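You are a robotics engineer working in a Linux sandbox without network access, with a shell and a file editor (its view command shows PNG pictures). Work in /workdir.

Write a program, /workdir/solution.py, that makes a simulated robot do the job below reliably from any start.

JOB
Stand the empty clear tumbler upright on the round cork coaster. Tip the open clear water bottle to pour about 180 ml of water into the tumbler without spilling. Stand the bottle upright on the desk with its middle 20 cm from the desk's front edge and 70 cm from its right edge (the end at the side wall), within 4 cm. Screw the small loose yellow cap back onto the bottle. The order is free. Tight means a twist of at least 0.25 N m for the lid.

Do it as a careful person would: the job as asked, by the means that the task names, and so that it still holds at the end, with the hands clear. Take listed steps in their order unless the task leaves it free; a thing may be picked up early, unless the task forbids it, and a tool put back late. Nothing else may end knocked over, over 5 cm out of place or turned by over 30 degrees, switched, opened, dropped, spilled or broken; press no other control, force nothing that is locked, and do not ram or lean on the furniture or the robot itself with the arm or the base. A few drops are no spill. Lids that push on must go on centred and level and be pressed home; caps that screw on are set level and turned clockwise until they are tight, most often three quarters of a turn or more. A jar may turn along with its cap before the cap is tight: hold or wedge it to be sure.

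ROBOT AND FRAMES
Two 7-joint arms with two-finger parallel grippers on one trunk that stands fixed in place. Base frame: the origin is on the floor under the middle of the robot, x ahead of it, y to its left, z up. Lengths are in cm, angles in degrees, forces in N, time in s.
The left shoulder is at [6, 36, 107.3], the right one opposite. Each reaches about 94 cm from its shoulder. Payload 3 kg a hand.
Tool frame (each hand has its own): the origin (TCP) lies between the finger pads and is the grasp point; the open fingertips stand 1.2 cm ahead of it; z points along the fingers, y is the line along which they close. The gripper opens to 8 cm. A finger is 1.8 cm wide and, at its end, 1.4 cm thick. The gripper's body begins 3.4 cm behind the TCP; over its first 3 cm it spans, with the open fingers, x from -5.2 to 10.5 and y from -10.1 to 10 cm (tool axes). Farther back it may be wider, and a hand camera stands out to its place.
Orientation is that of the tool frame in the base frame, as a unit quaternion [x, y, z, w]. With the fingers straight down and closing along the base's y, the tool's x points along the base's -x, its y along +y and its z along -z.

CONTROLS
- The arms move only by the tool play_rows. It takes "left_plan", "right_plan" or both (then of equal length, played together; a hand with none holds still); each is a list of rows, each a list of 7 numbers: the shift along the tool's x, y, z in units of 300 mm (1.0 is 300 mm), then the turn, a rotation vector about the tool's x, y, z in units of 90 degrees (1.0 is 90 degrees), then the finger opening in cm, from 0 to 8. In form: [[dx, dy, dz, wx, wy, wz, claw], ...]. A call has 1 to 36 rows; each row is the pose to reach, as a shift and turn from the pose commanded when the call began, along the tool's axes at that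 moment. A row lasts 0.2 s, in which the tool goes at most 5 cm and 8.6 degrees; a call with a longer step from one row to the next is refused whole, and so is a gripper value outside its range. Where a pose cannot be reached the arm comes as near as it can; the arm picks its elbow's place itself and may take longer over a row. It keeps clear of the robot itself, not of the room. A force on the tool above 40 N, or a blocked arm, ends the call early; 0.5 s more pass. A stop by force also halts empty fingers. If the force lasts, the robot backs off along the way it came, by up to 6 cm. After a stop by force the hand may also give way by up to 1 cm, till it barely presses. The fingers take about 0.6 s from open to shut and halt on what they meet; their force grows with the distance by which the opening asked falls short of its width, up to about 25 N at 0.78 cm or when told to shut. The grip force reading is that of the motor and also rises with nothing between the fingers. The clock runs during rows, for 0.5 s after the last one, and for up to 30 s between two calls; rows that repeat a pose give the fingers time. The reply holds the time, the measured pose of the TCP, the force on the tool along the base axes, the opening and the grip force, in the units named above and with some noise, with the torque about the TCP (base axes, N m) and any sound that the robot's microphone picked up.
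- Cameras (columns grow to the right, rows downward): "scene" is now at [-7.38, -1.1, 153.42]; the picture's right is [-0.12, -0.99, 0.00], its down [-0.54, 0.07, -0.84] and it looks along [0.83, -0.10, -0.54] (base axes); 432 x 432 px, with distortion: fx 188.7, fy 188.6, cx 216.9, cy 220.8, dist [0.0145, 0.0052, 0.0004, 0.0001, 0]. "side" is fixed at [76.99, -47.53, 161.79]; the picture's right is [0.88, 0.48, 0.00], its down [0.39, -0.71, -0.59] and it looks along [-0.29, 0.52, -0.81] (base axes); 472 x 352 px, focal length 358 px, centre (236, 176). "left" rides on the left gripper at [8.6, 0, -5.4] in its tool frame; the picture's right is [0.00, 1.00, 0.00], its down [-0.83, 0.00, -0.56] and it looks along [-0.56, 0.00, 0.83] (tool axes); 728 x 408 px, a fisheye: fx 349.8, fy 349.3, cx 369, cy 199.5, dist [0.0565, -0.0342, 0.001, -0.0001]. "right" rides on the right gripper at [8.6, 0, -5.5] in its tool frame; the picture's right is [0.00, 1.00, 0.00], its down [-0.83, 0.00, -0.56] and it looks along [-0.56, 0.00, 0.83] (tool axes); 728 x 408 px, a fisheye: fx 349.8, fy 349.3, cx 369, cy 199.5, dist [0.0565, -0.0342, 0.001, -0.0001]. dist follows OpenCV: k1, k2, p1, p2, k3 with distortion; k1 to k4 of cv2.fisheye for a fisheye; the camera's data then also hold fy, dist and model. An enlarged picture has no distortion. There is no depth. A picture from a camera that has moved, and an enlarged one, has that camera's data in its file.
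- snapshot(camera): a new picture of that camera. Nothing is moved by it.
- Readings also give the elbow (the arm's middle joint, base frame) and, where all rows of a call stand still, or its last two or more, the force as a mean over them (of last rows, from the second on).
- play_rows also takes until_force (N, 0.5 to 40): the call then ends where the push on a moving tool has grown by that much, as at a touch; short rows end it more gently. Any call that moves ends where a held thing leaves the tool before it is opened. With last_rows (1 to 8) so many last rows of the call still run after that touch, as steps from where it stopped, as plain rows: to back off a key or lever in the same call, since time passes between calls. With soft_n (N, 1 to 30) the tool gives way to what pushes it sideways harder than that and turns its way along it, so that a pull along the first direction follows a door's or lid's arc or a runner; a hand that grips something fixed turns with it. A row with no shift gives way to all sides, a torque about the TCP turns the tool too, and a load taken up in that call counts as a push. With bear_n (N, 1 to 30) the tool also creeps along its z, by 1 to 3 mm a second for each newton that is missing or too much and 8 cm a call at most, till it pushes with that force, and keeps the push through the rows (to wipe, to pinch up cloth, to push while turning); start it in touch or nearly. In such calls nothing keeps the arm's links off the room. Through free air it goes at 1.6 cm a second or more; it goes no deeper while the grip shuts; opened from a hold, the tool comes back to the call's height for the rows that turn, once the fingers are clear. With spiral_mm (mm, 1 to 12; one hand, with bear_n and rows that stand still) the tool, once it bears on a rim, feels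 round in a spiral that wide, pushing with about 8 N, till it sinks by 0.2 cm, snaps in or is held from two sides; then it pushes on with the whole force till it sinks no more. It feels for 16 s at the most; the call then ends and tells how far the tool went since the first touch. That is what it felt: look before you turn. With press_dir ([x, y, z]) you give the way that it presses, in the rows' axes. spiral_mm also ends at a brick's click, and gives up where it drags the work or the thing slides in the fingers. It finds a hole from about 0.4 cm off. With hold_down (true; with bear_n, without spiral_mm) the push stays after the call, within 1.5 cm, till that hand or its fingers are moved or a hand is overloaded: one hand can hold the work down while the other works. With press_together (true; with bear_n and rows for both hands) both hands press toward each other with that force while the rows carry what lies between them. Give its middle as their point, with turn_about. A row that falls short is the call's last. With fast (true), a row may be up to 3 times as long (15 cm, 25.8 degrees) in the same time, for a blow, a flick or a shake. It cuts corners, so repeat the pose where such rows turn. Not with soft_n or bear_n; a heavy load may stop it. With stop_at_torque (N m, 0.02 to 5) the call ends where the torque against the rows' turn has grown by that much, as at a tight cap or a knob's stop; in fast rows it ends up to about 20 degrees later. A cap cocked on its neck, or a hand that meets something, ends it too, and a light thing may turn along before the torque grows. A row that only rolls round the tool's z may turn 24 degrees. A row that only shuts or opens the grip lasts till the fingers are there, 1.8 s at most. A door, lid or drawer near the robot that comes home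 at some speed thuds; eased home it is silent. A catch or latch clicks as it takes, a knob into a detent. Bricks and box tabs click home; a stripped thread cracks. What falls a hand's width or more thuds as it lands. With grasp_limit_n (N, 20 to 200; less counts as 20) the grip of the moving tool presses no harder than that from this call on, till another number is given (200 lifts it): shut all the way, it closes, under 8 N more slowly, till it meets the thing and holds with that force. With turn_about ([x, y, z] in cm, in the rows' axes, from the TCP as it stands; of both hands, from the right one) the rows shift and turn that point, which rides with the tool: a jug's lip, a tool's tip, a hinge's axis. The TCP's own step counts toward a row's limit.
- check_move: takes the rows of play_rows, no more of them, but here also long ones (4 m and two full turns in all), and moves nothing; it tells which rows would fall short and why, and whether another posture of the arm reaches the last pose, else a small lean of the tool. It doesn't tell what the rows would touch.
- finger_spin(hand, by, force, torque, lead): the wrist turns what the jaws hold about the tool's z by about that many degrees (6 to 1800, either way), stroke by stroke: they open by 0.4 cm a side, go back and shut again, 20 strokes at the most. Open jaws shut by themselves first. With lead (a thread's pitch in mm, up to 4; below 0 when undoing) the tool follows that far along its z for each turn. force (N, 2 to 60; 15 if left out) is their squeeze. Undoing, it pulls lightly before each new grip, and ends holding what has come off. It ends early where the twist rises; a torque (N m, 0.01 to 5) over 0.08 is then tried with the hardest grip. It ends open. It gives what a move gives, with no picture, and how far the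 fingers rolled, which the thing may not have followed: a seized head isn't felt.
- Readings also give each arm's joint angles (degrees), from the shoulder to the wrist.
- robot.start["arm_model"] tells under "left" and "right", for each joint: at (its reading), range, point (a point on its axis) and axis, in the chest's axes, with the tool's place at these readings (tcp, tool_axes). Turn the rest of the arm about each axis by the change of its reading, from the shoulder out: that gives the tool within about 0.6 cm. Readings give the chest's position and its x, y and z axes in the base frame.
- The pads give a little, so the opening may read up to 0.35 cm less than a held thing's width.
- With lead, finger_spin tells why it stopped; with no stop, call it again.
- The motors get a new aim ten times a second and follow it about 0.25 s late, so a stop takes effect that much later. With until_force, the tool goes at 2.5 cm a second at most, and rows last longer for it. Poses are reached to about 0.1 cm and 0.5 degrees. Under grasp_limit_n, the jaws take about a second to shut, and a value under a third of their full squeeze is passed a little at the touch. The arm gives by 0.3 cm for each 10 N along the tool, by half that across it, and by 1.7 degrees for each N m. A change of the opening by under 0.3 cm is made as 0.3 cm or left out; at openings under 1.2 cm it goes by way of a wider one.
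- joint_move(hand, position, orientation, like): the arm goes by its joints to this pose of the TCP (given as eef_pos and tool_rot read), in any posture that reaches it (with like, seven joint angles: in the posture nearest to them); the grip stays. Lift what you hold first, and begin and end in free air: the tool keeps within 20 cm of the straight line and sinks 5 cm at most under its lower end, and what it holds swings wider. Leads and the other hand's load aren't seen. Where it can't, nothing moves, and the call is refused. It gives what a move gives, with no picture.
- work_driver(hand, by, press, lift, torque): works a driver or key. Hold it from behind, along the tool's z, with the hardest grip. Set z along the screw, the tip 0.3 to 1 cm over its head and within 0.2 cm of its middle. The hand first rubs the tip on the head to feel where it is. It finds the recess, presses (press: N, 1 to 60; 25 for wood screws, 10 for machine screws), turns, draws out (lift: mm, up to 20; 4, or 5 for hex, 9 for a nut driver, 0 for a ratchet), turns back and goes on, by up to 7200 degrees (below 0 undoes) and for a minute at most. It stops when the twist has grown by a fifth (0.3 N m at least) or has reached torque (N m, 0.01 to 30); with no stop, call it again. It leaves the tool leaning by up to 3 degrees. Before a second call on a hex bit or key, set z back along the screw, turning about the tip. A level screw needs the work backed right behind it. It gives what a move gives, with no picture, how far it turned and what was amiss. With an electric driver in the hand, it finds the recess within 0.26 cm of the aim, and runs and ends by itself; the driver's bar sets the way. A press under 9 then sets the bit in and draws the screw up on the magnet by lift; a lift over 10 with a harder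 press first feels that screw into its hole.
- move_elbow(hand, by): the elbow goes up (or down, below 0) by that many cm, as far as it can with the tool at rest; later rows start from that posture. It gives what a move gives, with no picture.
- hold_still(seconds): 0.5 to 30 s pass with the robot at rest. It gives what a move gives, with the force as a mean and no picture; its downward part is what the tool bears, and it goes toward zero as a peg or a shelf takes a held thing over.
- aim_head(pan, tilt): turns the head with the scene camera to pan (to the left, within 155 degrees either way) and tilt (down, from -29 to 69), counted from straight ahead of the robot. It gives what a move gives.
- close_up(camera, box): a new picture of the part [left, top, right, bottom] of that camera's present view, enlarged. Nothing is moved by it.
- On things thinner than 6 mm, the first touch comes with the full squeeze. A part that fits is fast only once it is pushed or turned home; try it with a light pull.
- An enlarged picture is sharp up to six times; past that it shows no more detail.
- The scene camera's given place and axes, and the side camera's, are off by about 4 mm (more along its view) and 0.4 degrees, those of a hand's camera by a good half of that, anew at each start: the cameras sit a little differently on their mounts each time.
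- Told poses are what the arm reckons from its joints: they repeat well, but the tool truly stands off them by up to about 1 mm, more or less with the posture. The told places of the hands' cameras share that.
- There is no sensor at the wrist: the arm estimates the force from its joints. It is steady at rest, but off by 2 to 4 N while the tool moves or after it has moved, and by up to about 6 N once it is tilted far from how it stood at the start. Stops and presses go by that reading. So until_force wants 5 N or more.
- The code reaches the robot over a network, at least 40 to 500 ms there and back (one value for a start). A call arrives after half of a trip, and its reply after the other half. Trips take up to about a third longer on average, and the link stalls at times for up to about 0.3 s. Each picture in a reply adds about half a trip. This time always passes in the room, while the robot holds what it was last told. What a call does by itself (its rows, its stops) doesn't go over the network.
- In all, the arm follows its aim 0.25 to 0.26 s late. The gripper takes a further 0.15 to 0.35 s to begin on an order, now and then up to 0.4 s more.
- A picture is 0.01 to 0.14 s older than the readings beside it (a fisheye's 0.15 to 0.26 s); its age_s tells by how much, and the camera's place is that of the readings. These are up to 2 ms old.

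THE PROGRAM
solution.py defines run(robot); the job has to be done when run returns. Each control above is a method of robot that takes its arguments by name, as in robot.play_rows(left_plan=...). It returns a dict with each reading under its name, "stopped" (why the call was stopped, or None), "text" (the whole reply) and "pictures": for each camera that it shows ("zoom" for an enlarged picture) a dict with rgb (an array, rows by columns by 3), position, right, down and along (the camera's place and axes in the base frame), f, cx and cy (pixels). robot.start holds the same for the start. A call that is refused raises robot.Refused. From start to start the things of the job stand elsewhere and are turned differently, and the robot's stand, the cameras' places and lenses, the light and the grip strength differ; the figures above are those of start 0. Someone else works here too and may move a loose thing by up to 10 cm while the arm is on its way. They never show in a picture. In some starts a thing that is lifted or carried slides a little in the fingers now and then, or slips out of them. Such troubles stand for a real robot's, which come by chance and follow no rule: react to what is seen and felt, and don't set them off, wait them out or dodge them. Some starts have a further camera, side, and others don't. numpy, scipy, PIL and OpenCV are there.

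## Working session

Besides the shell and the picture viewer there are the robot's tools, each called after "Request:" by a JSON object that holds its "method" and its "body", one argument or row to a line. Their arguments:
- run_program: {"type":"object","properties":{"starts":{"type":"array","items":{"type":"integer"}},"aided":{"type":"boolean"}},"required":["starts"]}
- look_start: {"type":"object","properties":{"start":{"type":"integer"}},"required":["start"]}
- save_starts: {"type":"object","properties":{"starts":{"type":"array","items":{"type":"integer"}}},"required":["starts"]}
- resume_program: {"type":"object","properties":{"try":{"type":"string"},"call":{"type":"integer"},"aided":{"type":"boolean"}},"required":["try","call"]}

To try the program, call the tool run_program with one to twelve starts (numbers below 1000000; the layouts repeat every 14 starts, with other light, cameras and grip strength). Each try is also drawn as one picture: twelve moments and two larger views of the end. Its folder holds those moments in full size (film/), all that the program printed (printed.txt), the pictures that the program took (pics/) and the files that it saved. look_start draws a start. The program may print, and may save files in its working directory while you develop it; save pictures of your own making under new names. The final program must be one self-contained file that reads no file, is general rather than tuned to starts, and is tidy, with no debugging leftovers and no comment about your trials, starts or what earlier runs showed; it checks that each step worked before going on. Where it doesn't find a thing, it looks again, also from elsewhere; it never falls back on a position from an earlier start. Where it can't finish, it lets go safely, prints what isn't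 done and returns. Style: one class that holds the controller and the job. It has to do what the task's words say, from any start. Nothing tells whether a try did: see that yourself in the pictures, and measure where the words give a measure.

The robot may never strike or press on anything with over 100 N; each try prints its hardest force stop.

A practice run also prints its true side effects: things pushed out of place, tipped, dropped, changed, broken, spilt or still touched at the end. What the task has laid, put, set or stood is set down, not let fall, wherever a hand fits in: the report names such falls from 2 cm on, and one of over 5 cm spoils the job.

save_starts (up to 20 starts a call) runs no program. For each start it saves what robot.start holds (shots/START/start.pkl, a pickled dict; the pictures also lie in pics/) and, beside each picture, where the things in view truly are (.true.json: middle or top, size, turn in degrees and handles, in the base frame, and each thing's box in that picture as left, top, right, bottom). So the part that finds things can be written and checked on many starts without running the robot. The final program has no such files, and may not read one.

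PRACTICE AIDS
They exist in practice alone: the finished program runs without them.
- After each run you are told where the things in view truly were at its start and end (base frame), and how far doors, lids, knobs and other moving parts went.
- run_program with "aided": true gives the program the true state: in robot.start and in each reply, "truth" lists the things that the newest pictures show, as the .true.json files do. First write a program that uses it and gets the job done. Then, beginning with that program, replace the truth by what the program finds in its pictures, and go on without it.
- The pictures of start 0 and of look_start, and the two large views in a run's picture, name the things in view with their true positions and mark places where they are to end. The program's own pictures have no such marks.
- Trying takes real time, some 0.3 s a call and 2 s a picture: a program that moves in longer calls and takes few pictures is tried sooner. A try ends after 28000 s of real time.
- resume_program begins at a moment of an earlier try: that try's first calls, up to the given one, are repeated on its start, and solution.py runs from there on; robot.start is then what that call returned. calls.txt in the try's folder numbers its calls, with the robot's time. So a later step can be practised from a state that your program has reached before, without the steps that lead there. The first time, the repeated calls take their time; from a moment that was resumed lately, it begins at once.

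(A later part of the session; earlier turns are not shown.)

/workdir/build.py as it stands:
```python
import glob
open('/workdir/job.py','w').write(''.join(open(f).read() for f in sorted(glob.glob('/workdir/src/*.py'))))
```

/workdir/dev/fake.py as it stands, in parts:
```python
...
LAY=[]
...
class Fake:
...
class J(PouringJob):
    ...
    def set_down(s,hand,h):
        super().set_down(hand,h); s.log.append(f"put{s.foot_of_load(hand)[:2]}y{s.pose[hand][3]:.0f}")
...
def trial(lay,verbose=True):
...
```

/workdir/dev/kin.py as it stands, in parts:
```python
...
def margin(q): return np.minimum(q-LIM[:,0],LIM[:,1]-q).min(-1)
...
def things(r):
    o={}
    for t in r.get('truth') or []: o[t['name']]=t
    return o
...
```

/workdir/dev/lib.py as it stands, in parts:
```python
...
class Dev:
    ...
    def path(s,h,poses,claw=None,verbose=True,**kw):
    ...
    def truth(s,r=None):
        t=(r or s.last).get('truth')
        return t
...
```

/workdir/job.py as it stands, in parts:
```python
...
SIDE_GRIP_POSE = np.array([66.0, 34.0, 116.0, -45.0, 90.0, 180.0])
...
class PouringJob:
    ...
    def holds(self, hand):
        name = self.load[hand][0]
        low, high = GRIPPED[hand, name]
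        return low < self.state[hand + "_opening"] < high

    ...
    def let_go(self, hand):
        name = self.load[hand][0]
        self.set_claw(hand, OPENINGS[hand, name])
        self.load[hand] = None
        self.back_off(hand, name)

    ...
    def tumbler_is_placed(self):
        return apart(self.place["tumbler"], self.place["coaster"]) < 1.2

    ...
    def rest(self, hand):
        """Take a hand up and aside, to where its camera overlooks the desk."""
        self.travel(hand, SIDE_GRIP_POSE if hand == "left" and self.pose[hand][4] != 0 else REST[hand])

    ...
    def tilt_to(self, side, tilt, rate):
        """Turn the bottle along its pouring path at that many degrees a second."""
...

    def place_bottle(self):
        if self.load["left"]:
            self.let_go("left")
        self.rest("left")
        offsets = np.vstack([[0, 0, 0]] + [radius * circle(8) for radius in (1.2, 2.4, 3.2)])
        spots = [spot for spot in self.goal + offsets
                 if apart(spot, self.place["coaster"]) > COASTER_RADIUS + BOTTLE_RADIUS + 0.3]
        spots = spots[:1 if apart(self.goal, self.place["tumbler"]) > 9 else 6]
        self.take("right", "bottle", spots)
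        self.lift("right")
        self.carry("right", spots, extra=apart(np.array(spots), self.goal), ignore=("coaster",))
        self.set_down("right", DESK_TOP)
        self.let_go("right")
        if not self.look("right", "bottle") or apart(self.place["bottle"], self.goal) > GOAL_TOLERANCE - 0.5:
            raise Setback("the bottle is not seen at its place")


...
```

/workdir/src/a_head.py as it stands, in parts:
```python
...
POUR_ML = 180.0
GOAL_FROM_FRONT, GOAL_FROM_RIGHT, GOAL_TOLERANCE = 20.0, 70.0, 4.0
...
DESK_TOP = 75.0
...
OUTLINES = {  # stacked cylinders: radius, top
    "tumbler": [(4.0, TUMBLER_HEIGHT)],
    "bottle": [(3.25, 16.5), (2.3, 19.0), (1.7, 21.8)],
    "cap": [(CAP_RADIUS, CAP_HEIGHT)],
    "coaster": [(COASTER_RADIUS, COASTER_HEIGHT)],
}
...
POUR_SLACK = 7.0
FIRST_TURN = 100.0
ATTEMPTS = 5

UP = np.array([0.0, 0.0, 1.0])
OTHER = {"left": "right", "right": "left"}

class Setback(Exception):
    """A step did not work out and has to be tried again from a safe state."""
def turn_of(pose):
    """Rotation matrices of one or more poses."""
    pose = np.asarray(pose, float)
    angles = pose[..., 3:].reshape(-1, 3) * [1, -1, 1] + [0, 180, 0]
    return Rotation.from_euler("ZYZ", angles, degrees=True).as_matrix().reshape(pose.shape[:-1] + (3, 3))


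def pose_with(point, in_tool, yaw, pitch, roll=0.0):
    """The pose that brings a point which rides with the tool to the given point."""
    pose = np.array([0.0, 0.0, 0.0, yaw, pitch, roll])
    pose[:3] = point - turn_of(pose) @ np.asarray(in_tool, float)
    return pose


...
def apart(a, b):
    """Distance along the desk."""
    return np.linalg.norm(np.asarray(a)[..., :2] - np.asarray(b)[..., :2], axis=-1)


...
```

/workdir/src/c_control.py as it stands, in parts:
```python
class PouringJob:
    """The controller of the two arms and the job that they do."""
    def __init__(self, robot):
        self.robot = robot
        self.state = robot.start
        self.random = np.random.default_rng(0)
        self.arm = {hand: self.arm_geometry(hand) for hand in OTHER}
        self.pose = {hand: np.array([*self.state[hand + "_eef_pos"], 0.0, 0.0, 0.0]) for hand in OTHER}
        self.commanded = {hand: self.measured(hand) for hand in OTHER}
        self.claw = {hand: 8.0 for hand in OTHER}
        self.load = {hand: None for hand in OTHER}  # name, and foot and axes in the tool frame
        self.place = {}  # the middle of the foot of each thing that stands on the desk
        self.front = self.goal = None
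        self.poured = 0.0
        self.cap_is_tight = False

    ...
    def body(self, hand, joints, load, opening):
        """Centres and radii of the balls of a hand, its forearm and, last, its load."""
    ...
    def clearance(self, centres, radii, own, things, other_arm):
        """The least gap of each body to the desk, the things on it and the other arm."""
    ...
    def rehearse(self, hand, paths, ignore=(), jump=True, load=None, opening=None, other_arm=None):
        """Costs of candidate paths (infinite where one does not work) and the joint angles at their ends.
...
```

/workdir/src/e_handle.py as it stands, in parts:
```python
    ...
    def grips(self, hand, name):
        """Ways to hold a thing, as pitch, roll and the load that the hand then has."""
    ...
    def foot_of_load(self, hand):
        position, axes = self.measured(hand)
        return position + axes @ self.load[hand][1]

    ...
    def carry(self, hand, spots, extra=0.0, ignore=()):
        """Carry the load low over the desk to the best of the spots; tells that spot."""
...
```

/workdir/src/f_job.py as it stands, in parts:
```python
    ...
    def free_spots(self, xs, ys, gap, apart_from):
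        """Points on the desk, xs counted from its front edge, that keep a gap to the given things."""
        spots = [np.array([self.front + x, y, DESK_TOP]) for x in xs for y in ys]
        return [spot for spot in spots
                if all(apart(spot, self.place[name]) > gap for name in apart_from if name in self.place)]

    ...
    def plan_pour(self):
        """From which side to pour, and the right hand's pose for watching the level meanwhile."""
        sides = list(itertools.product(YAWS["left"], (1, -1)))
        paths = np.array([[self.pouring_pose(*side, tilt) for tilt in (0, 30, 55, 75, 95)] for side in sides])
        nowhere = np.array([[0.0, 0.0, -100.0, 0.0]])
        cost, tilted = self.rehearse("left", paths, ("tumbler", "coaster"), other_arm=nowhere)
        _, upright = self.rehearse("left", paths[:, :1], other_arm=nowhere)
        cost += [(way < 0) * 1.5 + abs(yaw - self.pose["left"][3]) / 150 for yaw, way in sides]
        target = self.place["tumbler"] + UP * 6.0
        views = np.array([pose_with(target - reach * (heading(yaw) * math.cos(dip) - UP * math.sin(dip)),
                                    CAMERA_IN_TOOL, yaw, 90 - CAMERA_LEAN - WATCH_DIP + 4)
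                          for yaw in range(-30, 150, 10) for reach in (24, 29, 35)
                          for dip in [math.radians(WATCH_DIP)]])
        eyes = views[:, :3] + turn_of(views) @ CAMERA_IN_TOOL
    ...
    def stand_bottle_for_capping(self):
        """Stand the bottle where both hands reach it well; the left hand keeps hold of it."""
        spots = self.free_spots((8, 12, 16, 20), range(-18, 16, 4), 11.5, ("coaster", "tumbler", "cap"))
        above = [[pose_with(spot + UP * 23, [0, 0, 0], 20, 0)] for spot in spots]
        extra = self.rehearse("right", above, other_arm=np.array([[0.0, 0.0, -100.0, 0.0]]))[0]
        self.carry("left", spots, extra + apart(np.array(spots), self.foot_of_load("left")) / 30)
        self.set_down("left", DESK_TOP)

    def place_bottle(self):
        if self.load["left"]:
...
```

```bash
cd /workdir; cat > /tmp/d.py <<'E'
import sys; sys.path[:0]=['/workdir/dev']
from fake import *
for pose in ([66,-2,83,-15,90,180],[66,-6,83,-30,90,180],[66,10,83,-45,90,180],[75,17,85,-75,90,180],SIDE_GRIP_POSE):
    pose=np.array(pose,float)
    q=kin.ik('left',pose[:3],turn_of(pose),4)
    q=q[(q[:,1]>0)&(q[:,4]>0)&(q[:,0]<60)&(q[:,3]>27)&(q[:,2]>0)]
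    _,_,E,W,*_=kin.fk('left',q)
    print(pose)
    for a,e in sorted(zip(q,E),key=lambda t:-t[1][2])[::2]: print('   ',a,e,round(kin.margin(a)))
E
OMP_NUM_THREADS=1 python3 /tmp/d.py
```

```text
[ 66.  -2.  83. -15.  90. 180.]
    [-29.   90.3  64.1 112.1 161.2  72.1 -65. ] [ 37.2  44.8 103.6] 3
[ 66.  -6.  83. -30.  90. 180.]
    [-17.6  73.3  54.7 106.7 161.9  60.1 -45. ] [ 38.2  39.1 111.8] 2
    [-23.   82.1  60.7 105.9 157.6  56.9 -53. ] [ 38.1  41.8 107.7] 6
    [-27.5  91.3  65.9 104.9 153.6  53.1 -61. ] [ 37.4  43.9 103.2] 8
[ 66.  10.  83. -45.  90. 180.]
    [ 11.5  40.7   3.8 121.9 148.   73.8   7. ] [ 32.2  30.1 125.9] 16
    [ -6.8  43.8  21.3 120.7 141.9  67.3  -1. ] [ 33.6  36.3 124.8] 22
    [-22.4  50.4  36.5 119.2 136.3  59.6  -9. ] [ 34.3  42.3 122.3] 28
    [-34.2  59.8  48.4 117.6 131.3  50.9 -17. ] [ 34.3  47.8 118.4] 33
    [-42.9  70.8  57.3 115.9 127.3  41.7 -25. ] [ 33.7  52.2 113.5] 28
    [-48.9  82.   64.1 114.1 124.4  32.5 -33. ] [ 32.5  55.1 108.1] 17
    [-53.1  92.6  69.3 112.3 122.9  24.1 -41. ] [ 31.1  56.5 102.9] 6
[ 75.  17.  85. -75.  90. 180.]
    [-33.8  66.2  44.6  92.1  70.3  54.4  35. ] [ 35.2  48.6 114.7] 33
    [-45.1  80.1  61.4  94.1  47.9  41.3  43. ] [ 33.6  53.4 108.8] 19
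    [-49.7  89.2  68.5  95.6  32.1  35.5  51. ] [ 32.3  55.2 104.7] 10
    [-52.4  96.4  72.9  96.6  18.2  32.5  59. ] [ 31.2  55.9 101.4] 3
[ 66.  34. 116. -45.  90. 180.]
    [-113.5   12.9  106.1  130.7  107.1   53.6   43. ] [ 11.3  43.6 138.6] 43
    [-92.5  62.  104.  129.7  80.8  10.   39. ] [ 12.8  63.3 123.9] 37
    [-90.1  71.7 105.7 131.7  66.9   1.5  47. ] [ 13.9  65.3 119.3] 27
    [-89.5  75.4 105.7 133.6  56.3  -1.5  55. ] [ 14.2  65.9 117.5] 24
    [-89.3  77.4 105.1 135.2  46.5  -3.2  63. ] [ 14.3  66.3 116.3] 22
    [-89.3  78.8 104.2 136.6  36.9  -4.2  71. ] [ 14.4  66.5 115.4] 20
    [-89.3  79.7 102.9 137.7  27.4  -4.8  79. ] [ 14.4  66.7 114.7] 19
    [-89.4  80.4 101.4 138.5  17.8  -5.2  87. ] [ 14.4  66.8 114.2] 19
    [-89.4  81.   99.8 139.    8.3  -5.4  95. ] [ 14.5  66.9 113.6] 18
    [-79.1  82.8 101.5 106.3 162.5 -18.5 -61. ] [ 19.8  65.1 112.9] 1
    [-79.   84.1 103.6 107.1 154.3 -18.8 -53. ] [ 19.8  65.1 112.5] 10
    [-78.8  85.6 105.8 108.2 146.  -19.3 -45. ] [ 19.9  65.2 112. ] 13
    [-78.6  87.3 107.9 109.6 137.6 -20.  -37. ] [ 19.9  65.3 111.3] 12
    [-78.3  89.3 110.  111.3 128.9 -21.  -29. ] [ 20.   65.3 110.5] 10
    [-77.7  91.9 112.3 113.1 119.9 -22.8 -21. ] [ 20.2  65.3 109.4] 7
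    [-76.2  96.2 115.2 115.1 109.7 -26.1 -13. ] [ 20.8  65.1 107.4] 3
```

```bash
cd /workdir; cat > /tmp/d.py <<'E'
import sys; sys.path[:0]=['/workdir/dev']
from fake import *
f=Fake(); j=f.job=J(f); j.front=58
nowhere=np.array([[0,0,-100.,0]])
for T in ([63.7,13.7],[61,18.7],[68,10],[60,8]):
  j.place={'tumbler':np.array([*T,75.6])}
  print(T)
  for x in (62,66,70,74,78):
    row=''
    for y in range(-22,23,4):
        spot=np.array([x,y,75.])
        if apart(spot,T)<10: row+='     .     '; continue
        best=(-9,0)
        for yaw in range(-120,31,10):
            load=j.grips('left','bottle')[0][2]
            pose=pose_with(spot,load[1],yaw,90,180)
            q=kin.ik('left',pose[:3],turn_of(pose),4)
            q=q[(q[:,1]>0)&(q[:,4]>0)&(q[:,0]<60)&(q[:,3]>27)&(q[:,2]>0)]
            if not len(q): continue
            fr=j.clearance(*j.body('left',q,None,8),j.place,nowhere)
            m=np.where(fr>0.6,kin.margin(q),-9).max()
            best=max(best,(m,yaw))
        row+=f'{best[0]:4.0f}@{best[1]:<4d}'+('R ' if apart(spot,[6,-36])<77.5 else '  ')
    print(x,row)
E
OMP_NUM_THREADS=1 python3 /tmp/d.py
```

```text
[63.7, 13.7]
62   38@-80 R   39@-90 R   38@-70 R   26@-60 R   30@-60 R    6@-20 R    1@0   R      .          .          .          .          .     
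66   34@-80 R   37@-80 R   30@-60 R   11@-50 R   15@-50 R    3@-10 R   -9@0   R      .          .          .          .          .     
70   30@-70 R   34@-70 R   13@-50 R   16@-50 R    1@-10 R   -9@0   R   -9@0   R      .          .          .          .       53@-60   
74   23@-60 R   27@-60 R   22@-50 R   -9@0   R   -9@0   R   -9@0   R   -9@0       -9@0       -9@0       27@-100    36@-80     49@-60   
78   -9@0   R   20@-60 R   23@-50 R   -9@0   R   -9@0       -9@0        5@-100    11@-100    12@-100    26@-90     27@-90     45@-50   
[61, 18.7]
62   38@-80 R   39@-90 R   43@-80 R   40@-70 R   30@-60 R   15@-50 R    9@-20 R    1@10  R      .          .          .          .     
66   34@-80 R   37@-80 R   41@-80 R   34@-60 R   15@-50 R    7@-20 R    5@-10 R   -9@10  R   -9@10  R      .          .          .     
70   30@-70 R   34@-70 R   36@-70 R   36@-60 R   -9@0   R    3@-10 R   10@-120R   -9@0   R   -9@10      -9@10         .          .     
74   23@-60 R   27@-60 R   33@-70 R   33@-60 R    4@-40 R   -9@0   R   21@-100    27@-100    16@-110    16@-110    27@-100    39@-80   
78   -9@0   R   20@-60 R   27@-60 R   31@-60 R    9@-40     -9@0       18@-90     34@-80     35@-80     35@-80     27@-90     45@-50   
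[68, 10]
62   38@-80 R   39@-80 R   38@-70 R   40@-70 R   25@-50 R    6@-20 R    9@-20 R      .          .          .       53@-70     49@-60   
66   34@-80 R   36@-70 R   30@-60 R   34@-60 R    8@-30 R   -9@0   R      .          .          .          .          .       53@-60   
70   30@-70 R   29@-60 R   13@-50 R   16@-50 R    1@-10 R   -9@0   R      .          .          .          .          .       53@-60   
74   23@-60 R   27@-60 R   22@-50 R   -9@0   R   -9@0   R   -9@0   R   -9@0          .          .          .       47@-60     49@-60   
78   -9@0   R   20@-50 R    2@-40 R   -9@0   R   -9@0       -9@0       -9@0       -9@0       -9@0       35@-80     44@-60     45@-50   
[60, 8]
62   34@-70 R   20@-60 R    5@-30 R    4@-20 R   -9@0   R   -9@0   R      .          .          .          .       53@-70     49@-60   
66   27@-60 R    4@-50 R    1@-20 R    2@-20 R   -9@0   R   -9@0   R      .          .          .          .       53@-60     53@-60   
70   30@-70 R   10@-50 R   -9@0   R   11@-110R   -9@0   R   -9@0   R   -9@0   R   27@-110R   38@-90     50@-70     50@-60     53@-60   
74   23@-60 R   -9@0   R   -9@0   R    9@-100R   30@-90 R   21@-100R   21@-100    27@-100    30@-80     47@-60     47@-60     49@-60   
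78   -9@0   R   20@-50 R   -9@0   R    7@-90 R   11@-90     28@-60     36@-70     38@-70     42@-60     44@-60     44@-60     45@-50   
```

```bash
cd /workdir; python3 - <<'E'
p='/workdir/src/f_job.py'; s=open(p).read()
old=s[s.index("        spots = self.free_spots((8, 12, 16, 20), range(-18, 16, 4)"):s.index("        self.set_down(\"left\", DESK_TOP)\n\n    def place_bottle")]
new='''        spots = self.free_spots((6, 10, 14, 18, 22), range(-22, 16, 4), 11.5, ("coaster", "tumbler", "cap"))
        above = [[pose_with(spot + UP * height, [0, 0, 2], 20, 0) for height in (23, 19)] for spot in spots]
        extra = self.rehearse("right", above, other_arm=NO_ARM)[0]
        self.carry("left", spots, extra + apart(np.array(spots), self.foot_of_load("left")) / 30)
'''
s=s.replace(old,new).replace('''        nowhere = np.array([[0.0, 0.0, -100.0, 0.0]])
''','').replace('other_arm=nowhere','other_arm=NO_ARM').replace('[0, 0, 2], 20, 0)','[0, 0, 0], 20, 0)')
open(p,'w').write(s)
p='/workdir/src/a_head.py'; s=open(p).read()
s=s.replace('OTHER = {','NO_ARM = np.array([[0.0, 0.0, -100.0, 0.0]])\nOTHER = {')
open(p,'w').write(s)
E
python3 build.py
cat > /tmp/d.py <<'E'
import sys; sys.path[:0]=['/workdir/dev']
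from fake import *
pose=SIDE_GRIP_POSE
q=kin.ik('left',pose[:3],turn_of(pose),4)
q=q[(q[:,4]>0)&(q[:,3]>27)]
_,_,E,W,*_=kin.fk('left',q)
for a,e in sorted(zip(q,E),key=lambda t:-t[1][2])[:40]: print('   ',a,e,round(kin.margin(a)))
E
OMP_NUM_THREADS=1 python3 /tmp/d.py
```

```text
    [ 145.5    3.7 -157.1  131.7  113.1   65.3   47. ] [ 12.4  36.5 139.3] 7
    [-34.5  -3.7  22.9 131.7 113.1  65.3  47. ] [ 12.4  36.5 139.3] 42
    [-113.5   12.9  106.1  130.7  107.1   53.6   43. ] [ 11.3  43.6 138.6] 43
    [ 66.5 -12.9 -73.9 130.7 107.1  53.6  43. ] [ 11.3  43.6 138.6] 43
    [  92.1   13.7 -107.1  132.7  118.5   74.8   51. ] [ 13.7  30.6 138.6] 41
    [-87.9 -13.7  72.9 132.7 118.5  74.8  51. ] [ 13.7  30.6 138.6] 41
    [  84.5   23.7 -102.3  133.6  123.7   82.7   55. ] [ 15.1  25.7 136.9] 40
    [-95.5 -23.7  77.7 133.6 123.7  82.7  55. ] [ 15.1  25.7 136.9] 40
    [-101.6   30.9  100.5  129.7   99.2   37.8   39. ] [ 10.9  52.3 135.2] 44
    [ 78.4 -30.9 -79.5 129.7  99.2  37.8  39. ] [ 10.9  52.3 135.2] 44
    [  81.    32.7 -101.1  134.4  128.6   89.3   59. ] [ 16.5  21.7 134.8] 35
    [-99.  -32.7  78.9 134.4 128.6  89.3  59. ] [ 16.5  21.7 134.8] 35
    [  78.7   40.7 -100.7  135.2  133.5   94.8   63. ] [ 17.7  18.5 132.3] 30
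    [-101.3  -40.7   79.3  135.2  133.5   94.8   63. ] [ 17.7  18.5 132.3] 30
    [  77.    48.  -100.7  135.9  138.3   99.4   67. ] [ 18.9  15.9 129.6] 26
    [-103.   -48.    79.3  135.9  138.3   99.4   67. ] [ 18.9  15.9 129.6] 26
    [  75.6   54.6 -100.7  136.6  143.1  103.3   71. ] [ 20.   13.9 126.8] 21
    [-104.4  -54.6   79.3  136.6  143.1  103.3   71. ] [ 20.   13.9 126.8] 21
    [  74.4   60.7 -100.7  137.2  147.9  106.5   75. ] [ 21.   12.3 124.1] 16
    [-105.6  -60.7   79.3  137.2  147.9  106.5   75. ] [ 21.   12.3 124.1] 16
    [-92.5  62.  104.  129.7  80.8  10.   39. ] [ 12.8  63.3 123.9] 37
    [ 87.5 -62.  -76.  129.7  80.8  10.   39. ] [ 12.8  63.3 123.9] 37
    [  73.3   66.5 -100.8  137.7  152.6  109.1   79. ] [ 21.9  11.2 121.3] 11
    [-106.7  -66.5   79.2  137.7  152.6  109.1   79. ] [ 21.9  11.2 121.3] 11
    [-90.9  68.4 105.2 130.7  72.9   4.3  43. ] [ 13.5  64.7 120.9] 31
    [ 89.1 -68.4 -74.8 130.7  72.9   4.3  43. ] [ 13.5  64.7 120.9] 31
    [-90.1  71.7 105.7 131.7  66.9   1.5  47. ] [ 13.9  65.3 119.3] 27
    [ 89.9 -71.7 -74.3 131.7  66.9   1.5  47. ] [ 13.9  65.3 119.3] 27
    [  72.3   71.8 -100.8  138.2  157.4  111.3   83. ] [ 22.7  10.3 118.6] 7
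    [-107.7  -71.8   79.2  138.2  157.4  111.3   83. ] [ 22.7  10.3 118.6] 7
    [-89.7  73.8 105.8 132.7  61.5  -0.3  51. ] [ 14.1  65.7 118.3] 25
    [ 90.3 -73.8 -74.2 132.7  61.5  -0.3  51. ] [ 14.1  65.7 118.3] 25
    [-89.5  75.4 105.7 133.6  56.3  -1.5  55. ] [ 14.2  65.9 117.5] 24
    [ 90.5 -75.4 -74.3 133.6  56.3  -1.5  55. ] [ 14.2  65.9 117.5] 24
    [ 90.6 -76.5 -74.5 134.4  51.4  -2.5  59. ] [ 14.3  66.1 116.8] 22
    [-89.4  76.5 105.5 134.4  51.4  -2.5  59. ] [ 14.3  66.1 116.8] 22
    [-89.3  77.4 105.1 135.2  46.5  -3.2  63. ] [ 14.3  66.3 116.3] 22
    [ 90.7 -77.4 -74.9 135.2  46.5  -3.2  63. ] [ 14.3  66.3 116.3] 22
    [  71.4   76.9 -100.8  138.5  162.2  112.9   87. ] [ 23.4   9.7 115.9] 2
    [-108.6  -76.9   79.2  138.5  162.2  112.9   87. ] [ 23.4   9.7 115.9] 2
```

```bash
cd /workdir; cat > dev/batch.py <<'E'
import sys,os; os.environ['OMP_NUM_THREADS']='1'; sys.path[:0]=['/workdir/dev']
from fake import *
from multiprocessing import Pool
RAD=dict(tumbler=4,coaster=5,bottle=3.2,cap=1.6)
def varied(k):
    r=np.random.default_rng(k); lay=LAY[k%14]
    if k<14: return lay
    while True:
        n=r.choice(list(RAD)); a=r.uniform(0,6.283); p=np.array(lay[n])+r.uniform(5,10)*np.array([np.cos(a),np.sin(a)])
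        if p[0]>lay['desk'][0]-42.5+RAD[n]+.5 and all(np.linalg.norm(p-lay[o])>RAD[n]+RAD[o]+1.5 for o in RAD if o!=n): return {**lay,n:p.round(1).tolist()}
def one(k): return k,trial(varied(k))
if __name__=='__main__':
    for a in sys.argv[3:]: exec(a,job.__dict__)
    with Pool(2) as p: res=p.map(one,range(int(sys.argv[1]),int(sys.argv[2])),1)
    bad=[(k,r) for k,r in res if not r.startswith('ok')]
    for k,r in bad: print(k,r[:260],{n:v for n,v in varied(k).items() if v!=LAY[k%14][n]})
    print('failed',len(bad),'of',len(res))
    open('/tmp/batch.txt','w').write('\n'.join(f'{k} {r}' for k,r in res))
E
python3 - <<'E'
import sys; sys.path[:0]=['/workdir/dev']
from fake import *
pose=np.array([74,26,112,-50,90,180.])
q=kin.ik('left',pose[:3],turn_of(pose),4)
q=q[(q[:,4]>0)&(q[:,3]>27)&(q[:,1]>0)]
_,_,E,W,*_=kin.fk('left',q)
for a,e in sorted(zip(q,E),key=lambda t:-t[1][2])[:10]: print('   ',a,e,round(kin.margin(a)))
E
time python3 dev/batch.py 0 42
```

```text
    [-15.   13.3  13.8 116.1 114.6  59.4  43. ] [ 21.1  38.  136.2] 49
    [ 30.   15.3 -34.8 117.1 120.5  67.9  47. ] [ 21.2  32.6 136. ] 43
    [-51.5  21.2  54.9 115.1 107.8  48.7  39. ] [ 21.2  44.2 135. ] 56
    [ 51.1  22.3 -58.8 118.  126.   75.   51. ] [ 21.5  28.  134.9] 38
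    [ 59.9  30.1 -70.2 118.9 131.2  81.1  55. ] [ 21.9  24.1 133.2] 33
    [ 64.2  37.6 -76.7 119.7 136.2  86.1  59. ] [ 22.3  20.8 131.2] 28
    [-66.2  38.2  76.8 114.   97.8  33.2  35. ] [ 21.8  52.  131. ] 60
    [ 66.5  44.8 -81.  120.4 141.1  90.4  63. ] [ 22.7  18.  128.8] 23
    [ 67.9  51.4 -84.1 121.  145.9  94.   67. ] [ 23.1  15.7 126.3] 18
    [ 68.7  57.7 -86.5 121.6 150.7  97.   71. ] [ 23.5  13.9 123.7] 13
18 FAIL place_tumbler: the right hand can't get at the tumbler cpu2 sim31 n16 | r:cap[20.  0.] put[ 72. -36.]y20 {'coaster': [88.0, 5.3]}
31 FAIL pour_water: the left hand can't get at the bottle cpu2 sim58 n32 | r:cap[10.  0.] put[ 66. -36.]y20 r:tumbler[20.  0.] put[ 64.9 -11.9]y20 {'bottle': [98.7, 16.0]}
41 FAIL fit_cap: the right hand can't get at the cap cpu2 sim77 n38 | r:tumbler[10.  0.] put[62.7  0.2]y40 l:bottle[-40.  90.] pour(-45, 1) view50,12 put[75.  2.]y-95 {'bottle': [65.9, 14.0]}
failed 3 of 42
real	1m41.702s
user	3m14.772s
sys	0m0.632s
```

```bash
cd /workdir; time python3 dev/batch.py 0 42 "SIDE_GRIP_POSE[:]=[74,26,112,-50,90,180]" "SIDE_GRIP_POSTURE[:]=[-15,13,14,116,115,59,43]"; cut -c1-250 /tmp/batch.txt | head -14
```

```text
8 FAIL place_bottle: the left hand finds no clear way cpu5 sim137 n68 | r:cap[10.  0.] put[ 72. -36.]y10 r:tumbler[10.  0.] put[76.7  8. ]y-50 l:bottle[-50.  90.] pour(-50, 1) view40,12 put[64. 14.]y-50 r:cap[10.  0.] capyaw50 {}
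9 FAIL place_bottle: the left hand finds no clear way cpu5 sim141 n66 | r:cap[0. 0.] put[ 78. -42.]y0 r:tumbler[ 0. 10.] put[78.8  6.2]y0 l:bottle[-35.  90.] pour(-40, 1) view50,12 put[64. 14.]y-45 r:cap[10.  0.] capyaw80 {}
13 FAIL place_bottle: the left hand finds no clear way cpu5 sim137 n67 | r:cap[80.  0.] put[ 67. -36.]y80 r:tumbler[80.  0.] put[62.7  0.2]y80 l:bottle[-45.  90.] pour(-50, 1) view50,12 put[63. 14.]y-50 r:cap[10.  0.] capyaw50 {}
18 FAIL place_tumbler: the right hand can't get at the tumbler cpu2 sim31 n16 | r:cap[20.  0.] put[ 72. -36.]y20 {'coaster': [88.0, 5.3]}
22 FAIL place_bottle: the left hand finds no clear way cpu5 sim139 n66 | r:cap[10. 21.] put[ 66. -36.]y10 r:tumbler[10.  0.] put[76.7  8. ]y-50 l:bottle[-50.  90.] pour(-50, 1) view40,12 put[64. 14.]y-50 r:cap[10.  0.] capyaw50 {'cap': [67.9, 18.2]}
23 FAIL place_bottle: the left hand finds no clear way cpu5 sim137 n66 | r:cap[0. 0.] put[ 78. -36.]y30 r:tumbler[30. 10.] put[78.8  6.2]y0 l:bottle[-35.  90.] pour(-40, 1) view50,12 put[64. 14.]y-45 r:cap[10.  0.] capyaw100 {'tumbler': [62.7, -33.6]}
25 FAIL place_bottle: the left hand finds no clear way cpu5 sim137 n67 | r:tumbler[10. 10.] put[73.7  6.4]y90 r:cap[ 0. 12.] put[ 67. -36.]y0 l:bottle[-50.  90.] pour(-50, 1) view50,12 put[63. 14.]y-50 r:cap[10.  0.] capyaw60 {'bottle': [72.4, 17.3]}
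27 FAIL place_bottle: the left hand finds no clear way cpu4 sim137 n67 | r:cap[80.  0.] put[ 67. -36.]y80 r:tumbler[80.  0.] put[62.7  0.2]y80 l:bottle[-45.  90.] pour(-50, 1) view50,12 put[63. 14.]y-50 r:cap[10.  0.] capyaw50 {'tumbler': [65.8, -10.5]}
31 FAIL pour_water: the left hand can't get at the bottle cpu2 sim58 n32 | r:cap[10.  0.] put[ 66. -36.]y20 r:tumbler[20.  0.] put[ 64.9 -11.9]y20 {'bottle': [98.7, 16.0]}
36 FAIL place_bottle: the left hand finds no clear way cpu5 sim139 n68 | r:cap[10.  0.] put[ 72. -36.]y10 r:tumbler[10.  0.] put[76.7  8. ]y-50 l:bottle[-50.  90.] pour(-50, 1) view40,12 put[64. 14.]y-50 r:cap[10.  0.] capyaw50 {'tumbler': [73.2, -13.8]}
37 FAIL place_bottle: the left hand finds no clear way cpu5 sim137 n66 | r:cap[0. 0.] put[ 78. -36.]y30 r:tumbler[30. 10.] put[78.8  6.2]y0 l:bottle[-35.  90.] pour(-40, 1) view50,12 put[64. 14.]y-45 r:cap[10.  0.] capyaw100 {'tumbler': [63.5, -33.7]}
39 FAIL place_bottle: the left hand finds no clear way cpu5 sim145 n67 | r:cap[210.  12.] put[ 67. -36.]y200 r:tumbler[200.   0.] put[73.7  6.4]y200 l:bottle[-50.  90.] pour(-50, 1) view50,12 put[63. 14.]y-50 r:cap[10.  0.] capyaw70 {'bottle': [63.6, 24.7]}
41 FAIL fit_cap: the right hand can't get at the cap cpu2 sim76 n38 | r:tumbler[10.  0.] put[62.7  0.2]y40 l:bottle[-45.  90.] pour(-50, 1) view50,12 put[75.  2.]y-95 {'bottle': [65.9, 14.0]}
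failed 13 of 42
0 ok cpu5 sim170 n85 | r:cap[80. 12.] put[ 72. -36.]y80 r:tumbler[80.  0.] put[76.8  1.3]y80 l:bottle[-40.  90.] pour(-45, 1) view50,12 put[68. 10.]y-45 r:cap[10.  0.] capyaw40 r:bottle[30. 12.] put[78. -9.]y30
1 ok cpu6 sim213 n107 | r:cap[10.  0.] put[ 72. -36.]y20 r:tumbler[20.  0.] put[63.7 13.7]y20 l:bottle[-90.  90.] pour(-80, 1) view60,12 put[ 64. -22.]y-70 r:cap[110.  12.] put[ 72. -42.]y110 l:bottle[-70.  90.] put[ 64. -22.]y-70 r:cap[170.   0.] ca
2 ok cpu5 sim167 n81 | r:cap[60. 12.] put[ 77. -36.]y60 r:tumbler[60. 10.] put[84.5 -4.3]y-20 l:bottle[-50.  90.] pour(-35, 1) view50,12 put[73.  2.]y-50 r:cap[10.  0.] capyaw30 r:bottle[-40.  12.] put[ 83. -14.]y-40
3 ok cpu4 sim155 n79 | r:cap[10.  0.] put[ 66. -36.]y20 r:tumbler[20.  0.] put[ 64.9 -11.9]y20 l:bottle[-45.  90.] pour(-55, 1) view40,12 put[76. -2.]y-55 r:cap[10.  0.] capyaw30 r:bottle[-30.  12.] put[ 78. -14.]y-30
4 ok cpu5 sim167 n84 | r:cap[20.  0.] put[ 72. -36.]y20 r:tumbler[20.  0.] put[79.5  0.4]y80 l:bottle[-50.  90.] pour(-50, 1) view40,12 put[68. 10.]y-50 r:cap[10.  0.] capyaw40 r:bottle[30. 12.] put[78. -9.]y30
5 ok cpu4 sim169 n84 | r:cap[40. 12.] put[ 72. -36.]y40 r:tumbler[40.  0.] put[79.5  0.9]y80 l:bottle[-50.  90.] pour(-50, 1) view40,12 put[68. 10.]y-50 r:cap[10.  0.] capyaw50 r:bottle[30. 12.] put[78. -9.]y30
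6 ok cpu4 sim168 n83 | r:cap[90. 12.] put[ 72. -36.]y90 r:tumbler[90.  0.] put[79.5 -2. ]y90 l:bottle[-40.  90.] pour(-45, 1) view40,12 put[68.  6.]y-50 r:cap[10.  0.] capyaw40 r:bottle[-60.   0.] put[ 78. -14.]y-60
7 ok cpu5 sim162 n80 | r:cap[20. 12.] put[ 83. -30.]y-70 r:tumbler[-70.   0.] put[69.9 -6.7]y-70 l:bottle[-50.  90.] pour(-50, 1) view40,12 put[69.  6.]y-50 r:cap[10.  0.] capyaw30 r:bottle[-50.  12.] put[83. -9.]y-20
8 FAIL place_bottle: the left hand finds no clear way cpu5 sim137 n68 | r:cap[10.  0.] put[ 72. -36.]y10 r:tumbler[10.  0.] put[76.7  8. ]y-50 l:bottle[-50.  90.] pour(-50, 1) view40,12 put[64. 14.]y-50 r:cap[10.  0.] capyaw50
9 FAIL place_bottle: the left hand finds no clear way cpu5 sim141 n66 | r:cap[0. 0.] put[ 78. -42.]y0 r:tumbler[ 0. 10.] put[78.8  6.2]y0 l:bottle[-35.  90.] pour(-40, 1) view50,12 put[64. 14.]y-45 r:cap[10.  0.] capyaw80
10 ok cpu6 sim162 n79 | r:cap[70.  0.] put[ 67. -36.]y70 r:tumbler[70. 10.] put[61.  18.7]y20 l:bottle[-105.   90.] pour(-105, 1) view30,12 put[75.  2.]y-100 r:cap[10.  0.] capyaw30 r:bottle[-20.  12.] put[73. -9.]y-20
11 ok cpu5 sim196 n97 | r:tumbler[10.  0.] put[73.7  6.4]y100 l:bottle[-40.  90.] pour(-45, 1) view50,12 put[59. -2.]y-60 r:cap[-50.  21.] put[ 61. -36.]y-10 l:bottle[-60.  90.] put[59. -2.]y-60 r:cap[-10.   0.] capyaw50 r:bottle[-50.   0.] put[73. -
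12 ok cpu5 sim171 n85 | r:cap[10. 12.] put[ 72. -36.]y10 r:tumbler[10.  0.] put[66.3 -3.5]y10 l:bottle[-50.  90.] pour(-50, 1) view50,12 put[68. 10.]y-50 r:cap[10.  0.] capyaw40 r:bottle[30. 12.] put[78. -4.]y30
13 FAIL place_bottle: the left hand finds no clear way cpu5 sim137 n67 | r:cap[80.  0.] put[ 67. -36.]y80 r:tumbler[80.  0.] put[62.7  0.2]y80 l:bottle[-45.  90.] pour(-50, 1) view50,12 put[63. 14.]y-50 r:cap[10.  0.] capyaw50
real	1m39.566s
user	3m11.415s
sys	0m0.536s
```

```bash
cd /workdir; python3 - <<'E'
import json,pickle
d=json.load(open('shots/0/pics/000_right.true.json')); 
for t in d['things']:
    if t['name'] in('tumbler','coaster','water bottle','lid','desk'): print(t)
s=pickle.load(open('shots/0/start.pkl','rb')); print({k:(v if k!='rgb' else v.shape) for k,v in s['pictures']['right'].items()})
E
cat dev/track.py; cat solution.py | head -40
```

```text
{'name': 'tumbler', 'centre': [62.1, -23.7, 79.6], 'size': [8.0, 7.8, 9.2], 'yaw': -44.0, 'tilt': 0, 'foot_top_z': [75.0, 84.2], 'box': [297, 142, 369, 234]}
{'name': 'coaster', 'top': [76.8, 1.3, 75.6], 'size': [8.0, 8.0], 'yaw': -92.0}
{'name': 'water bottle', 'centre': [71.5, 17.8, 85.6], 'size': [6.4, 6.4, 21.3], 'yaw': -5.0, 'tilt': 0, 'foot_top_z': [75.0, 96.3], 'box': [569, 205, 676, 343]}
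{'name': 'desk', 'top': [100.5, 3.0, 75.0], 'size': [160.0, 81.0], 'yaw': -90.0}
{'name': 'lid', 'centre': [67.2, 8.0, 75.6], 'size': [3.2, 3.2, 1.3], 'yaw': -90.0, 'tilt': 0, 'foot_top_z': [75.0, 76.3], 'box': [542, 189, 564, 211]}
{'position': array([ 39.56, -19.43, 115.43]), 'right': array([-5.e-04,  1.e+00,  6.e-04]), 'down': array([8.266e-01, 1.000e-04, 5.628e-01]), 'along': array([ 5.628e-01,  8.000e-04, -8.266e-01]), 'f': 349.8, 'cx': 369.0, 'cy': 199.5, 'fy': 349.3, 'dist': array([ 0.0565, -0.0342,  0.001 , -0.0001]), 'model': 'fisheye', 'age_s': 0.168, 'rgb': (408, 728, 3)}
import sys; sys.path.insert(0,'/workdir/dev')
from kin import *
np.set_printoptions(precision=1,suppress=True,linewidth=200)
def jac(h,q):
    p,R=fk(h,q)[:2]; J=np.zeros((6,7))
    for i in range(7):
        dq=q.copy(); dq[i]+=1e-3; p2,R2=fk(h,dq)[:2]
        J[:3,i]=(p2-p)/1e-3; J[3:,i]=Rot.from_matrix(R2@R.T).as_rotvec()/1e-3*30
    return p,R,J
def track(h,q,p,R,W=np.ones(7),bias=None):
    p0,R0=fk(h,q)[:2]
    for P,RR in Dev.line(None,(p0,R0),p,R,2,4):
        for it in range(3):
            pp,Rr,J=jac(h,q); e=np.r_[P-pp,Rot.from_matrix(RR@Rr.T).as_rotvec()*30]
            q=q+W*(J.T@np.linalg.solve((J*W)@J.T+1e-5*np.eye(6),e))
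    return q
L=[[-102.4, 29.7, 111.4, 138.4, 139.0, 32.0, 6.6],[-52.8, 52.5, 46.5, 133.2, 128.1, 58.7, -17.7],[-38.2, 59.8, 46.6, 113.8, 134.8, 51.0, -16.8],[-40.8, 55.3, 50.2, 116.4, 137.0, 48.8, -15.9],[-20.2, 67.0, 46.0, 81.8, 135.1, 35.6, -7.6],[-11.0, 60.1, 32.1, 82.8, 140.1, 41.9, -58.6],[-20.5, 67.3, 46.4, 81.7, 135.1, 35.6, -8.1]]
Rr=[[11.9, -17.8, 8.7, 133.4, 2.9, 64.2, 18.9],[6.2, 9.1, 2.9, 133.7, 10.8, 18.1, -21.0],[3.0, 25.7, 7.2, 132.5, 14.6, 2.4, -25.7],[4.3, 21.2, 5.7, 133.5, 13.8, 6.0, -24.4],[30.1, 50.7, -6.0, 79.9, 4.7, 29.8, 3.4],[30.2, 42.5, -6.3, 80.0, 3.6, 37.8, 3.8],[-5.9, 33.8, 31.4, 107.4, 20.4, 17.4, -61.4],[-5.6, 41.2, 31.5, 106.3, 19.7, 12.1, -64.0]]
if __name__=='__main__':
  for h,S in(('left',L),('right',Rr),('right',[Rr[0],[-65.4, -29.6, 80.1, 164.6, -19.0, -29.5, 47.5]])):
    for a,b in zip(S,S[1:]):
        q=track(h,np.array(a),*fk(h,np.array(b))[:2]); print(h,np.array(b),q-b)
import sys,os
sys.path.insert(0,'/workdir/dev')
from lib import *
from kin import *
np.set_printoptions(precision=2,suppress=True,linewidth=200)
def extra(r): return [l for l in r['text'].split('\n') if not l.startswith(('left_','right_','right joints','chest','head','t:'))]
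def brief(r):
    t=things(r); return [[t[k].get(x) for x in ('centre','tilt','foot_top_z')] for k in ('lid','water bottle') if k in t]
def run(robot):
    d=Dev(robot); d.claw['left']=0; d.claw['right']=0
    Z=np.array([0,0,1.]); S=np.array([66,-8,0])
    robot.snapshot(camera='right')
    for dx,dy,tilt in ((0,0,0),(0.15,0,0),(-0.3,0,0),(0,0.25,0),(0,-.3,0),(0.4,0,0),(0,0.4,0)):
        R=frame(20,tilt); o=R[:,0]*dx+R[:,1]*dy-R[:,2]*1.8
        d.go('right',S+o+Z*96.8,R,verbose=False)
        a=brief(d.last); t0=d.last['t']
        r=d.last=robot.play_rows(right_plan=[[0,0,0,0,0,0,0]]*5,bear_n=8,spiral_mm=5)
        d.cmd['right']=d.meas('right')
        print(dx,dy,tilt,'from',a[0],'dt %.1f'%(r['t']-t0),np.array(r['right_eef_pos'])+R[:,2]*1.8,r['right_wrist_force'],brief(r),extra(r))
        r=d.go('right',d.cmd['right'][0]+Z*1.3,v=.5,verbose=False)
```

```bash
cd /workdir; cat >> src/g_rest.py <<'E'

    def free_hands(self):
        """Stand down whatever a hand still holds and take both hands clear."""
        for hand in ("right", "left"):
            if self.load[hand]:
                name = self.load[hand][0]
                if self.holds(hand) and name not in self.place:
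                    foot = self.foot_of_load(hand)
                    spots = self.free_spots(range(6, 30, 4), range(-44, 30, 4), 11.0, tuple(OUTLINES))
                    spots = sorted(spots, key=lambda spot: apart(spot, foot))[:12]
                    self.carry(hand, spots, apart(np.array(spots), foot) / 10)
                    self.set_down(hand, DESK_TOP)
                self.let_go(hand)
            self.rest(hand)

    def open_points(self):
        """What is still to do, as far as was last seen."""
        seen = all(name in self.place for name in ("tumbler", "coaster", "bottle"))
        done = {"stand the tumbler on the coaster": seen and self.tumbler_is_placed(),
                "pour the water": self.poured > POUR_ML - POUR_SLACK,
                "screw the cap on": self.cap_is_tight,
                "stand the bottle at its place": seen and self.bottle_is_placed()}
        return [point for point, is_done in done.items() if not is_done]

    def work(self):
        """Do what is still open; after a setback, begin again with free hands and a new look at the desk."""
        for rounds_left in range(ROUNDS, -1, -1):
            try:
                self.free_hands()
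                self.survey()
                if not rounds_left or not self.open_points():
                    break
                for step in (self.place_tumbler, self.pour_water, self.fit_cap, self.place_bottle):
                    step()
            except (Setback, self.robot.Refused) as setback:
                print("Setback:", setback)
        print("Not done: " + ", ".join(self.open_points()) if self.open_points() else f"Done, with {self.poured:.0f} ml")


def run(robot):
    PouringJob(robot).work()
E
python3 - <<'E'
p='/workdir/src/f_job.py'; s=open(p).read()
s=s.replace('''    def place_bottle(self):
        if self.load["left"]:''','''    def bottle_is_placed(self):
        return apart(self.place["bottle"], self.goal) < GOAL_TOLERANCE - 0.5

    def place_bottle(self):
        if self.bottle_is_placed():
            return
        if self.load["left"]:''').replace('''        if not self.look("right", "bottle") or apart(self.place["bottle"], self.goal) > GOAL_TOLERANCE - 0.5:''','''        if not (self.look("right", "bottle") and self.bottle_is_placed()):''')
open(p,'w').write(s)
p='/workdir/src/a_head.py'; s=open(p).read()
s=s.replace('ATTEMPTS = 5','ATTEMPTS, ROUNDS = 5, 8')
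open(p,'w').write(s)
p='/workdir/src/c_control.py'; s=open(p).read()
s=s.replace('self.front = self.goal = None','self.front, self.goal = 0.0, None')
open(p,'w').write(s)
E
python3 build.py
cat > dev/aided.py <<'E'
import sys,pickle,os,time; sys.path[:0]=['/workdir','/workdir/dev']
import numpy as np, job, kin, cam
from job import *
np.set_printoptions(precision=2,suppress=True,linewidth=200)
NAMES={'tumbler':'tumbler','coaster':'coaster','bottle':'water bottle','cap':'lid'}
class Recorder:
    """passes calls on; keeps every picture with the truth"""
    def __init__(s,robot): s._r=robot; s.start=robot.start; s.Refused=robot.Refused; s.n=0; s.tag=''; s.truth=kin.things(robot.start); s.job=None
    def __getattr__(s,name):
        f=getattr(s._r,name)
        def call(**k):
            r=f(**k); s.n+=1
            if r.get('stopped') and 'until_force' not in k: print(f"  [{s.n}] t={r['t']:.0f} {name} stopped: {r['stopped'][:150]}")
            if 'sound' in r['text'] or 'heard' in r['text']: print(f"  [{s.n}]",[l for l in r['text'].split('\n') if 'sound' in l or 'heard' in l])
            if name in('snapshot','close_up'):
                s.seen=kin.things(r); s.truth.update(s.seen); j=s.job
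                pic=r['pictures']['zoom' if name=='close_up' else k['camera']]
                ok,enc=cv2.imencode('.png',pic['rgb'][:,:,::-1])
                pickle.dump(dict(pic={**pic,'rgb':None},png=enc,tag=s.tag,camera=k['camera'],truth={n:s.truth.get(v) for n,v in {**NAMES,'desk':'desk'}.items()},seen=[n for n,v in NAMES.items() if v in s.seen],
                    state={a:b for a,b in r.items() if a not in('pictures','truth','text')},pose=j.pose,load=j.load,place=j.place,claw=j.claw),open(f'rec_{s.n:03d}.pkl','wb'))
            return r
        return call
def foot_of(t,name):
    if name=='coaster': return np.array([*t['top'][:2],DESK_TOP])
    return np.array([*t['centre'][:2],t['foot_top_z'][0]])
class Logged(PouringJob):
    def __init__(s,robot):
        super().__init__(Recorder(robot)); s.robot.job=s
    def note(s,*a): print(f"[{s.robot.n}] t={s.state['t']:.0f}",*a)
    def take(s,hand,name,*a,**k):
        super().take(hand,name,*a,**k); s.note('took',hand,name,s.pose[hand],s.state[hand+'_opening'])
    def set_down(s,hand,h):
        super().set_down(hand,h); s.note('down',hand,s.foot_of_load(hand),s.state[hand+'_opening'])
class Aided(Logged):
    def snap(s,hand,tag):
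        s.robot.tag=tag; r=s.robot.snapshot(camera=hand); return r['pictures'][hand]
    def zoom(s,hand,pic,P,half,tag):
        s.robot.tag=tag; return s.robot.close_up(camera=hand,box=[float(v) for v in kin.box(pic,P,half)])['pictures']['zoom']
    def update(s,names):
        for n in names:
            t=s.robot.truth.get(NAMES[n])
            if t and not any(l and l[0]==n and n not in s.place for l in s.load.values()) and not (n=='cap' and s.cap_is_tight):
                f=foot_of(t,n)
                if n in s.place and apart(f,s.place[n])>0.5: s.note('moved',n,s.place[n],'->',f,t.get('tilt'))
                s.place[n]=f
    def survey(s):
        for h in OTHER: s.snap(h,'survey')
        d=s.robot.truth['desk']['top']; s.front=d[0]-42.5; s.goal=np.array([s.front+20,d[1]-12,DESK_TOP]); s.update(NAMES)
    def look(s,hand,*names):
        s.snap(hand,'look '+' '.join(names)); s.update(NAMES); return all(NAMES[n] in s.robot.seen for n in names)
    def search(s,name): raise Setback('not seen '+name)
    def cap_on_bottle(s):
        pic=s.snap('right','neck'); s.zoom('right',pic,s.place['bottle']+UP*21,110,'neckzoom')
        c,b=s.robot.truth['lid'],s.robot.truth['water bottle']
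        o=np.array([*c['centre'][:2],c['centre'][2]-.66])-foot_of(b,'bottle'); s.note('cap on bottle',o,c['tilt'],b['tilt'],s.pose['right']); return o
    def pour(s,side):
        pic=s.snap('right','pourview'); T=s.place['tumbler']+UP*7
        s.zoom('right',pic,T,130,'pour 0')
        s.tilt_to(side,55,15); s.snap('right','lip'); s.zoom('right',pic,T,130,'pour 55')
        for a in (65,72,76,79,82,84,86,87,88,88.01,88.02):
            s.tilt_to(side,a,3 if a<80 else 1); s.zoom('right',pic,T,130,f'pour {a}')
        s.tilt_to(side,70,20); s.zoom('right',pic,T,130,'pour back'); s.tilt_to(side,0,20); s.zoom('right',pic,T,130,'pour end'); s.poured=180
        s.note('poured',side,s.robot.truth['water bottle']['foot_top_z'],s.foot_of_load('left'))
E
cat > solution.py <<'E'
import sys; sys.path.insert(0,'/workdir/dev')
import aided
def run(robot): aided.Aided(robot).work()
E
```

```text
(no output)
```

Request:
{"method": "run_program", "body": {
  "starts": [0],
  "aided": true
}}

```text
start 0: the program crashed; ended at 11 s after 7 calls; force stops 0; side effects: none; picture: runs/013_start0/film.png
truly, at the start (base frame, cm): tumbler middle [62.1, -23.7, 79.6], turned -44.0 degrees; coaster top [76.8, 1.3, 75.6], turned -92.0 degrees; water bottle middle [71.5, 17.8, 85.6], turned -5.0 degrees; desk top [100.5, 3.0, 75.0], turned -90.0 degrees; lid middle [67.2, 8.0, 75.6], turned -90.0 degrees
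truly, at the end (base frame, cm): tumbler middle [62.1, -23.7, 79.6], turned -44.0 degrees; coaster top [76.8, 1.3, 75.6], turned -92.0 degrees; water bottle middle [71.5, 17.8, 85.6], turned -5.0 degrees; desk top [100.5, 3.0, 75.0], turned -90.0 degrees; lid middle [67.2, 8.0, 75.6], turned -90.0 degrees; coaster middle [76.8, 1.3, 75.3], turned -92.0 degrees; eraser crumb middle [83.7, 9.0, 75.1], turned -23.0 degrees; eraser crumb middle [84.0, 0.2, 75.1], turned 80.0 degrees; eraser crumb middle [85.2, 3.5, 75.1], turned -59.0 degrees; eraser crumb middle [86.0, 5.8, 75.1], turned 77.0 degrees; eraser crumb middle [85.4, -3.5, 75.1], turned -66.0 degrees; eraser crumb middle [87.2, -0.5, 75.1], turned 8.0 degrees; eraser crumb middle [88.4, 1.5, 75.1], turned 20.0 degrees; pen middle [90.2, -9.0, 75.5], turned -20.0 degrees; index card middle [98.0, 6.0, 75.0], its own corners [[93.9, 12.1, 75.0], [94.5, -0.5, 75.0], [102.1, -0.1, 75.0], [101.5, 12.5, 75.0]], 100% lying open; pencil middle [92.2, -15.0, 75.4], turned -8.0 degrees
truly, parts that move: desk left drawer slides from 0 (shut) to 380 (open) mm: 0 at the start, 0 to 0 on the way, 0 at the end
Traceback (most recent call last):
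  File "solution.py", line 3, in run
    def run(robot): aided.Aided(robot).work()
                    ~~~~~~~~~~~~~~~~~~~~~~~^^
  File "/workdir/job.py", line 774, in work
    step()
    ~~~~^^
  File "/workdir/job.py", line 553, in place_tumbler
    self.park_cap(needed=False)
    ~~~~~~~~~~~~~^^^^^^^^^^^^^^
  File "/workdir/job.py", line 540, in park_cap
    self.take("right", "cap", spots)
    ~~~~~~~~~^^^^^^^^^^^^^^^^^^^^^^^
  File "/workdir/dev/aided.py", line 31, in take
    super().take(hand,name,*a,**k); s.note('took',hand,name,s.pose[hand],s.state[hand+'_opening'])
    ~~~~~~~~~~~~^^^^^^^^^^^^^^^^^^
  File "/workdir/job.py", line 433, in take
    if self.close_in(hand, name, path):
       ~~~~~~~~~~~~~^^^^^^^^^^^^^^^^^^
  File "/workdir/job.py", line 451, in close_in
    seen = self.look(hand, name)
  File "/workdir/dev/aided.py", line 50, in look
    s.snap(hand,'look '+' '.join(names)); s.update(NAMES); return all(NAMES[n] in s.robot.seen for n in names)
                                          ~~~~~~~~^^^^^^^
  File "/workdir/dev/aided.py", line 43, in update
    f=foot_of(t,n)
  File "/workdir/dev/aided.py", line 24, in foot_of
    if name=='coaster': return np.array([*t['top'][:2],DESK_TOP])
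                                          ~^^^^^^^
KeyError: 'top'
```

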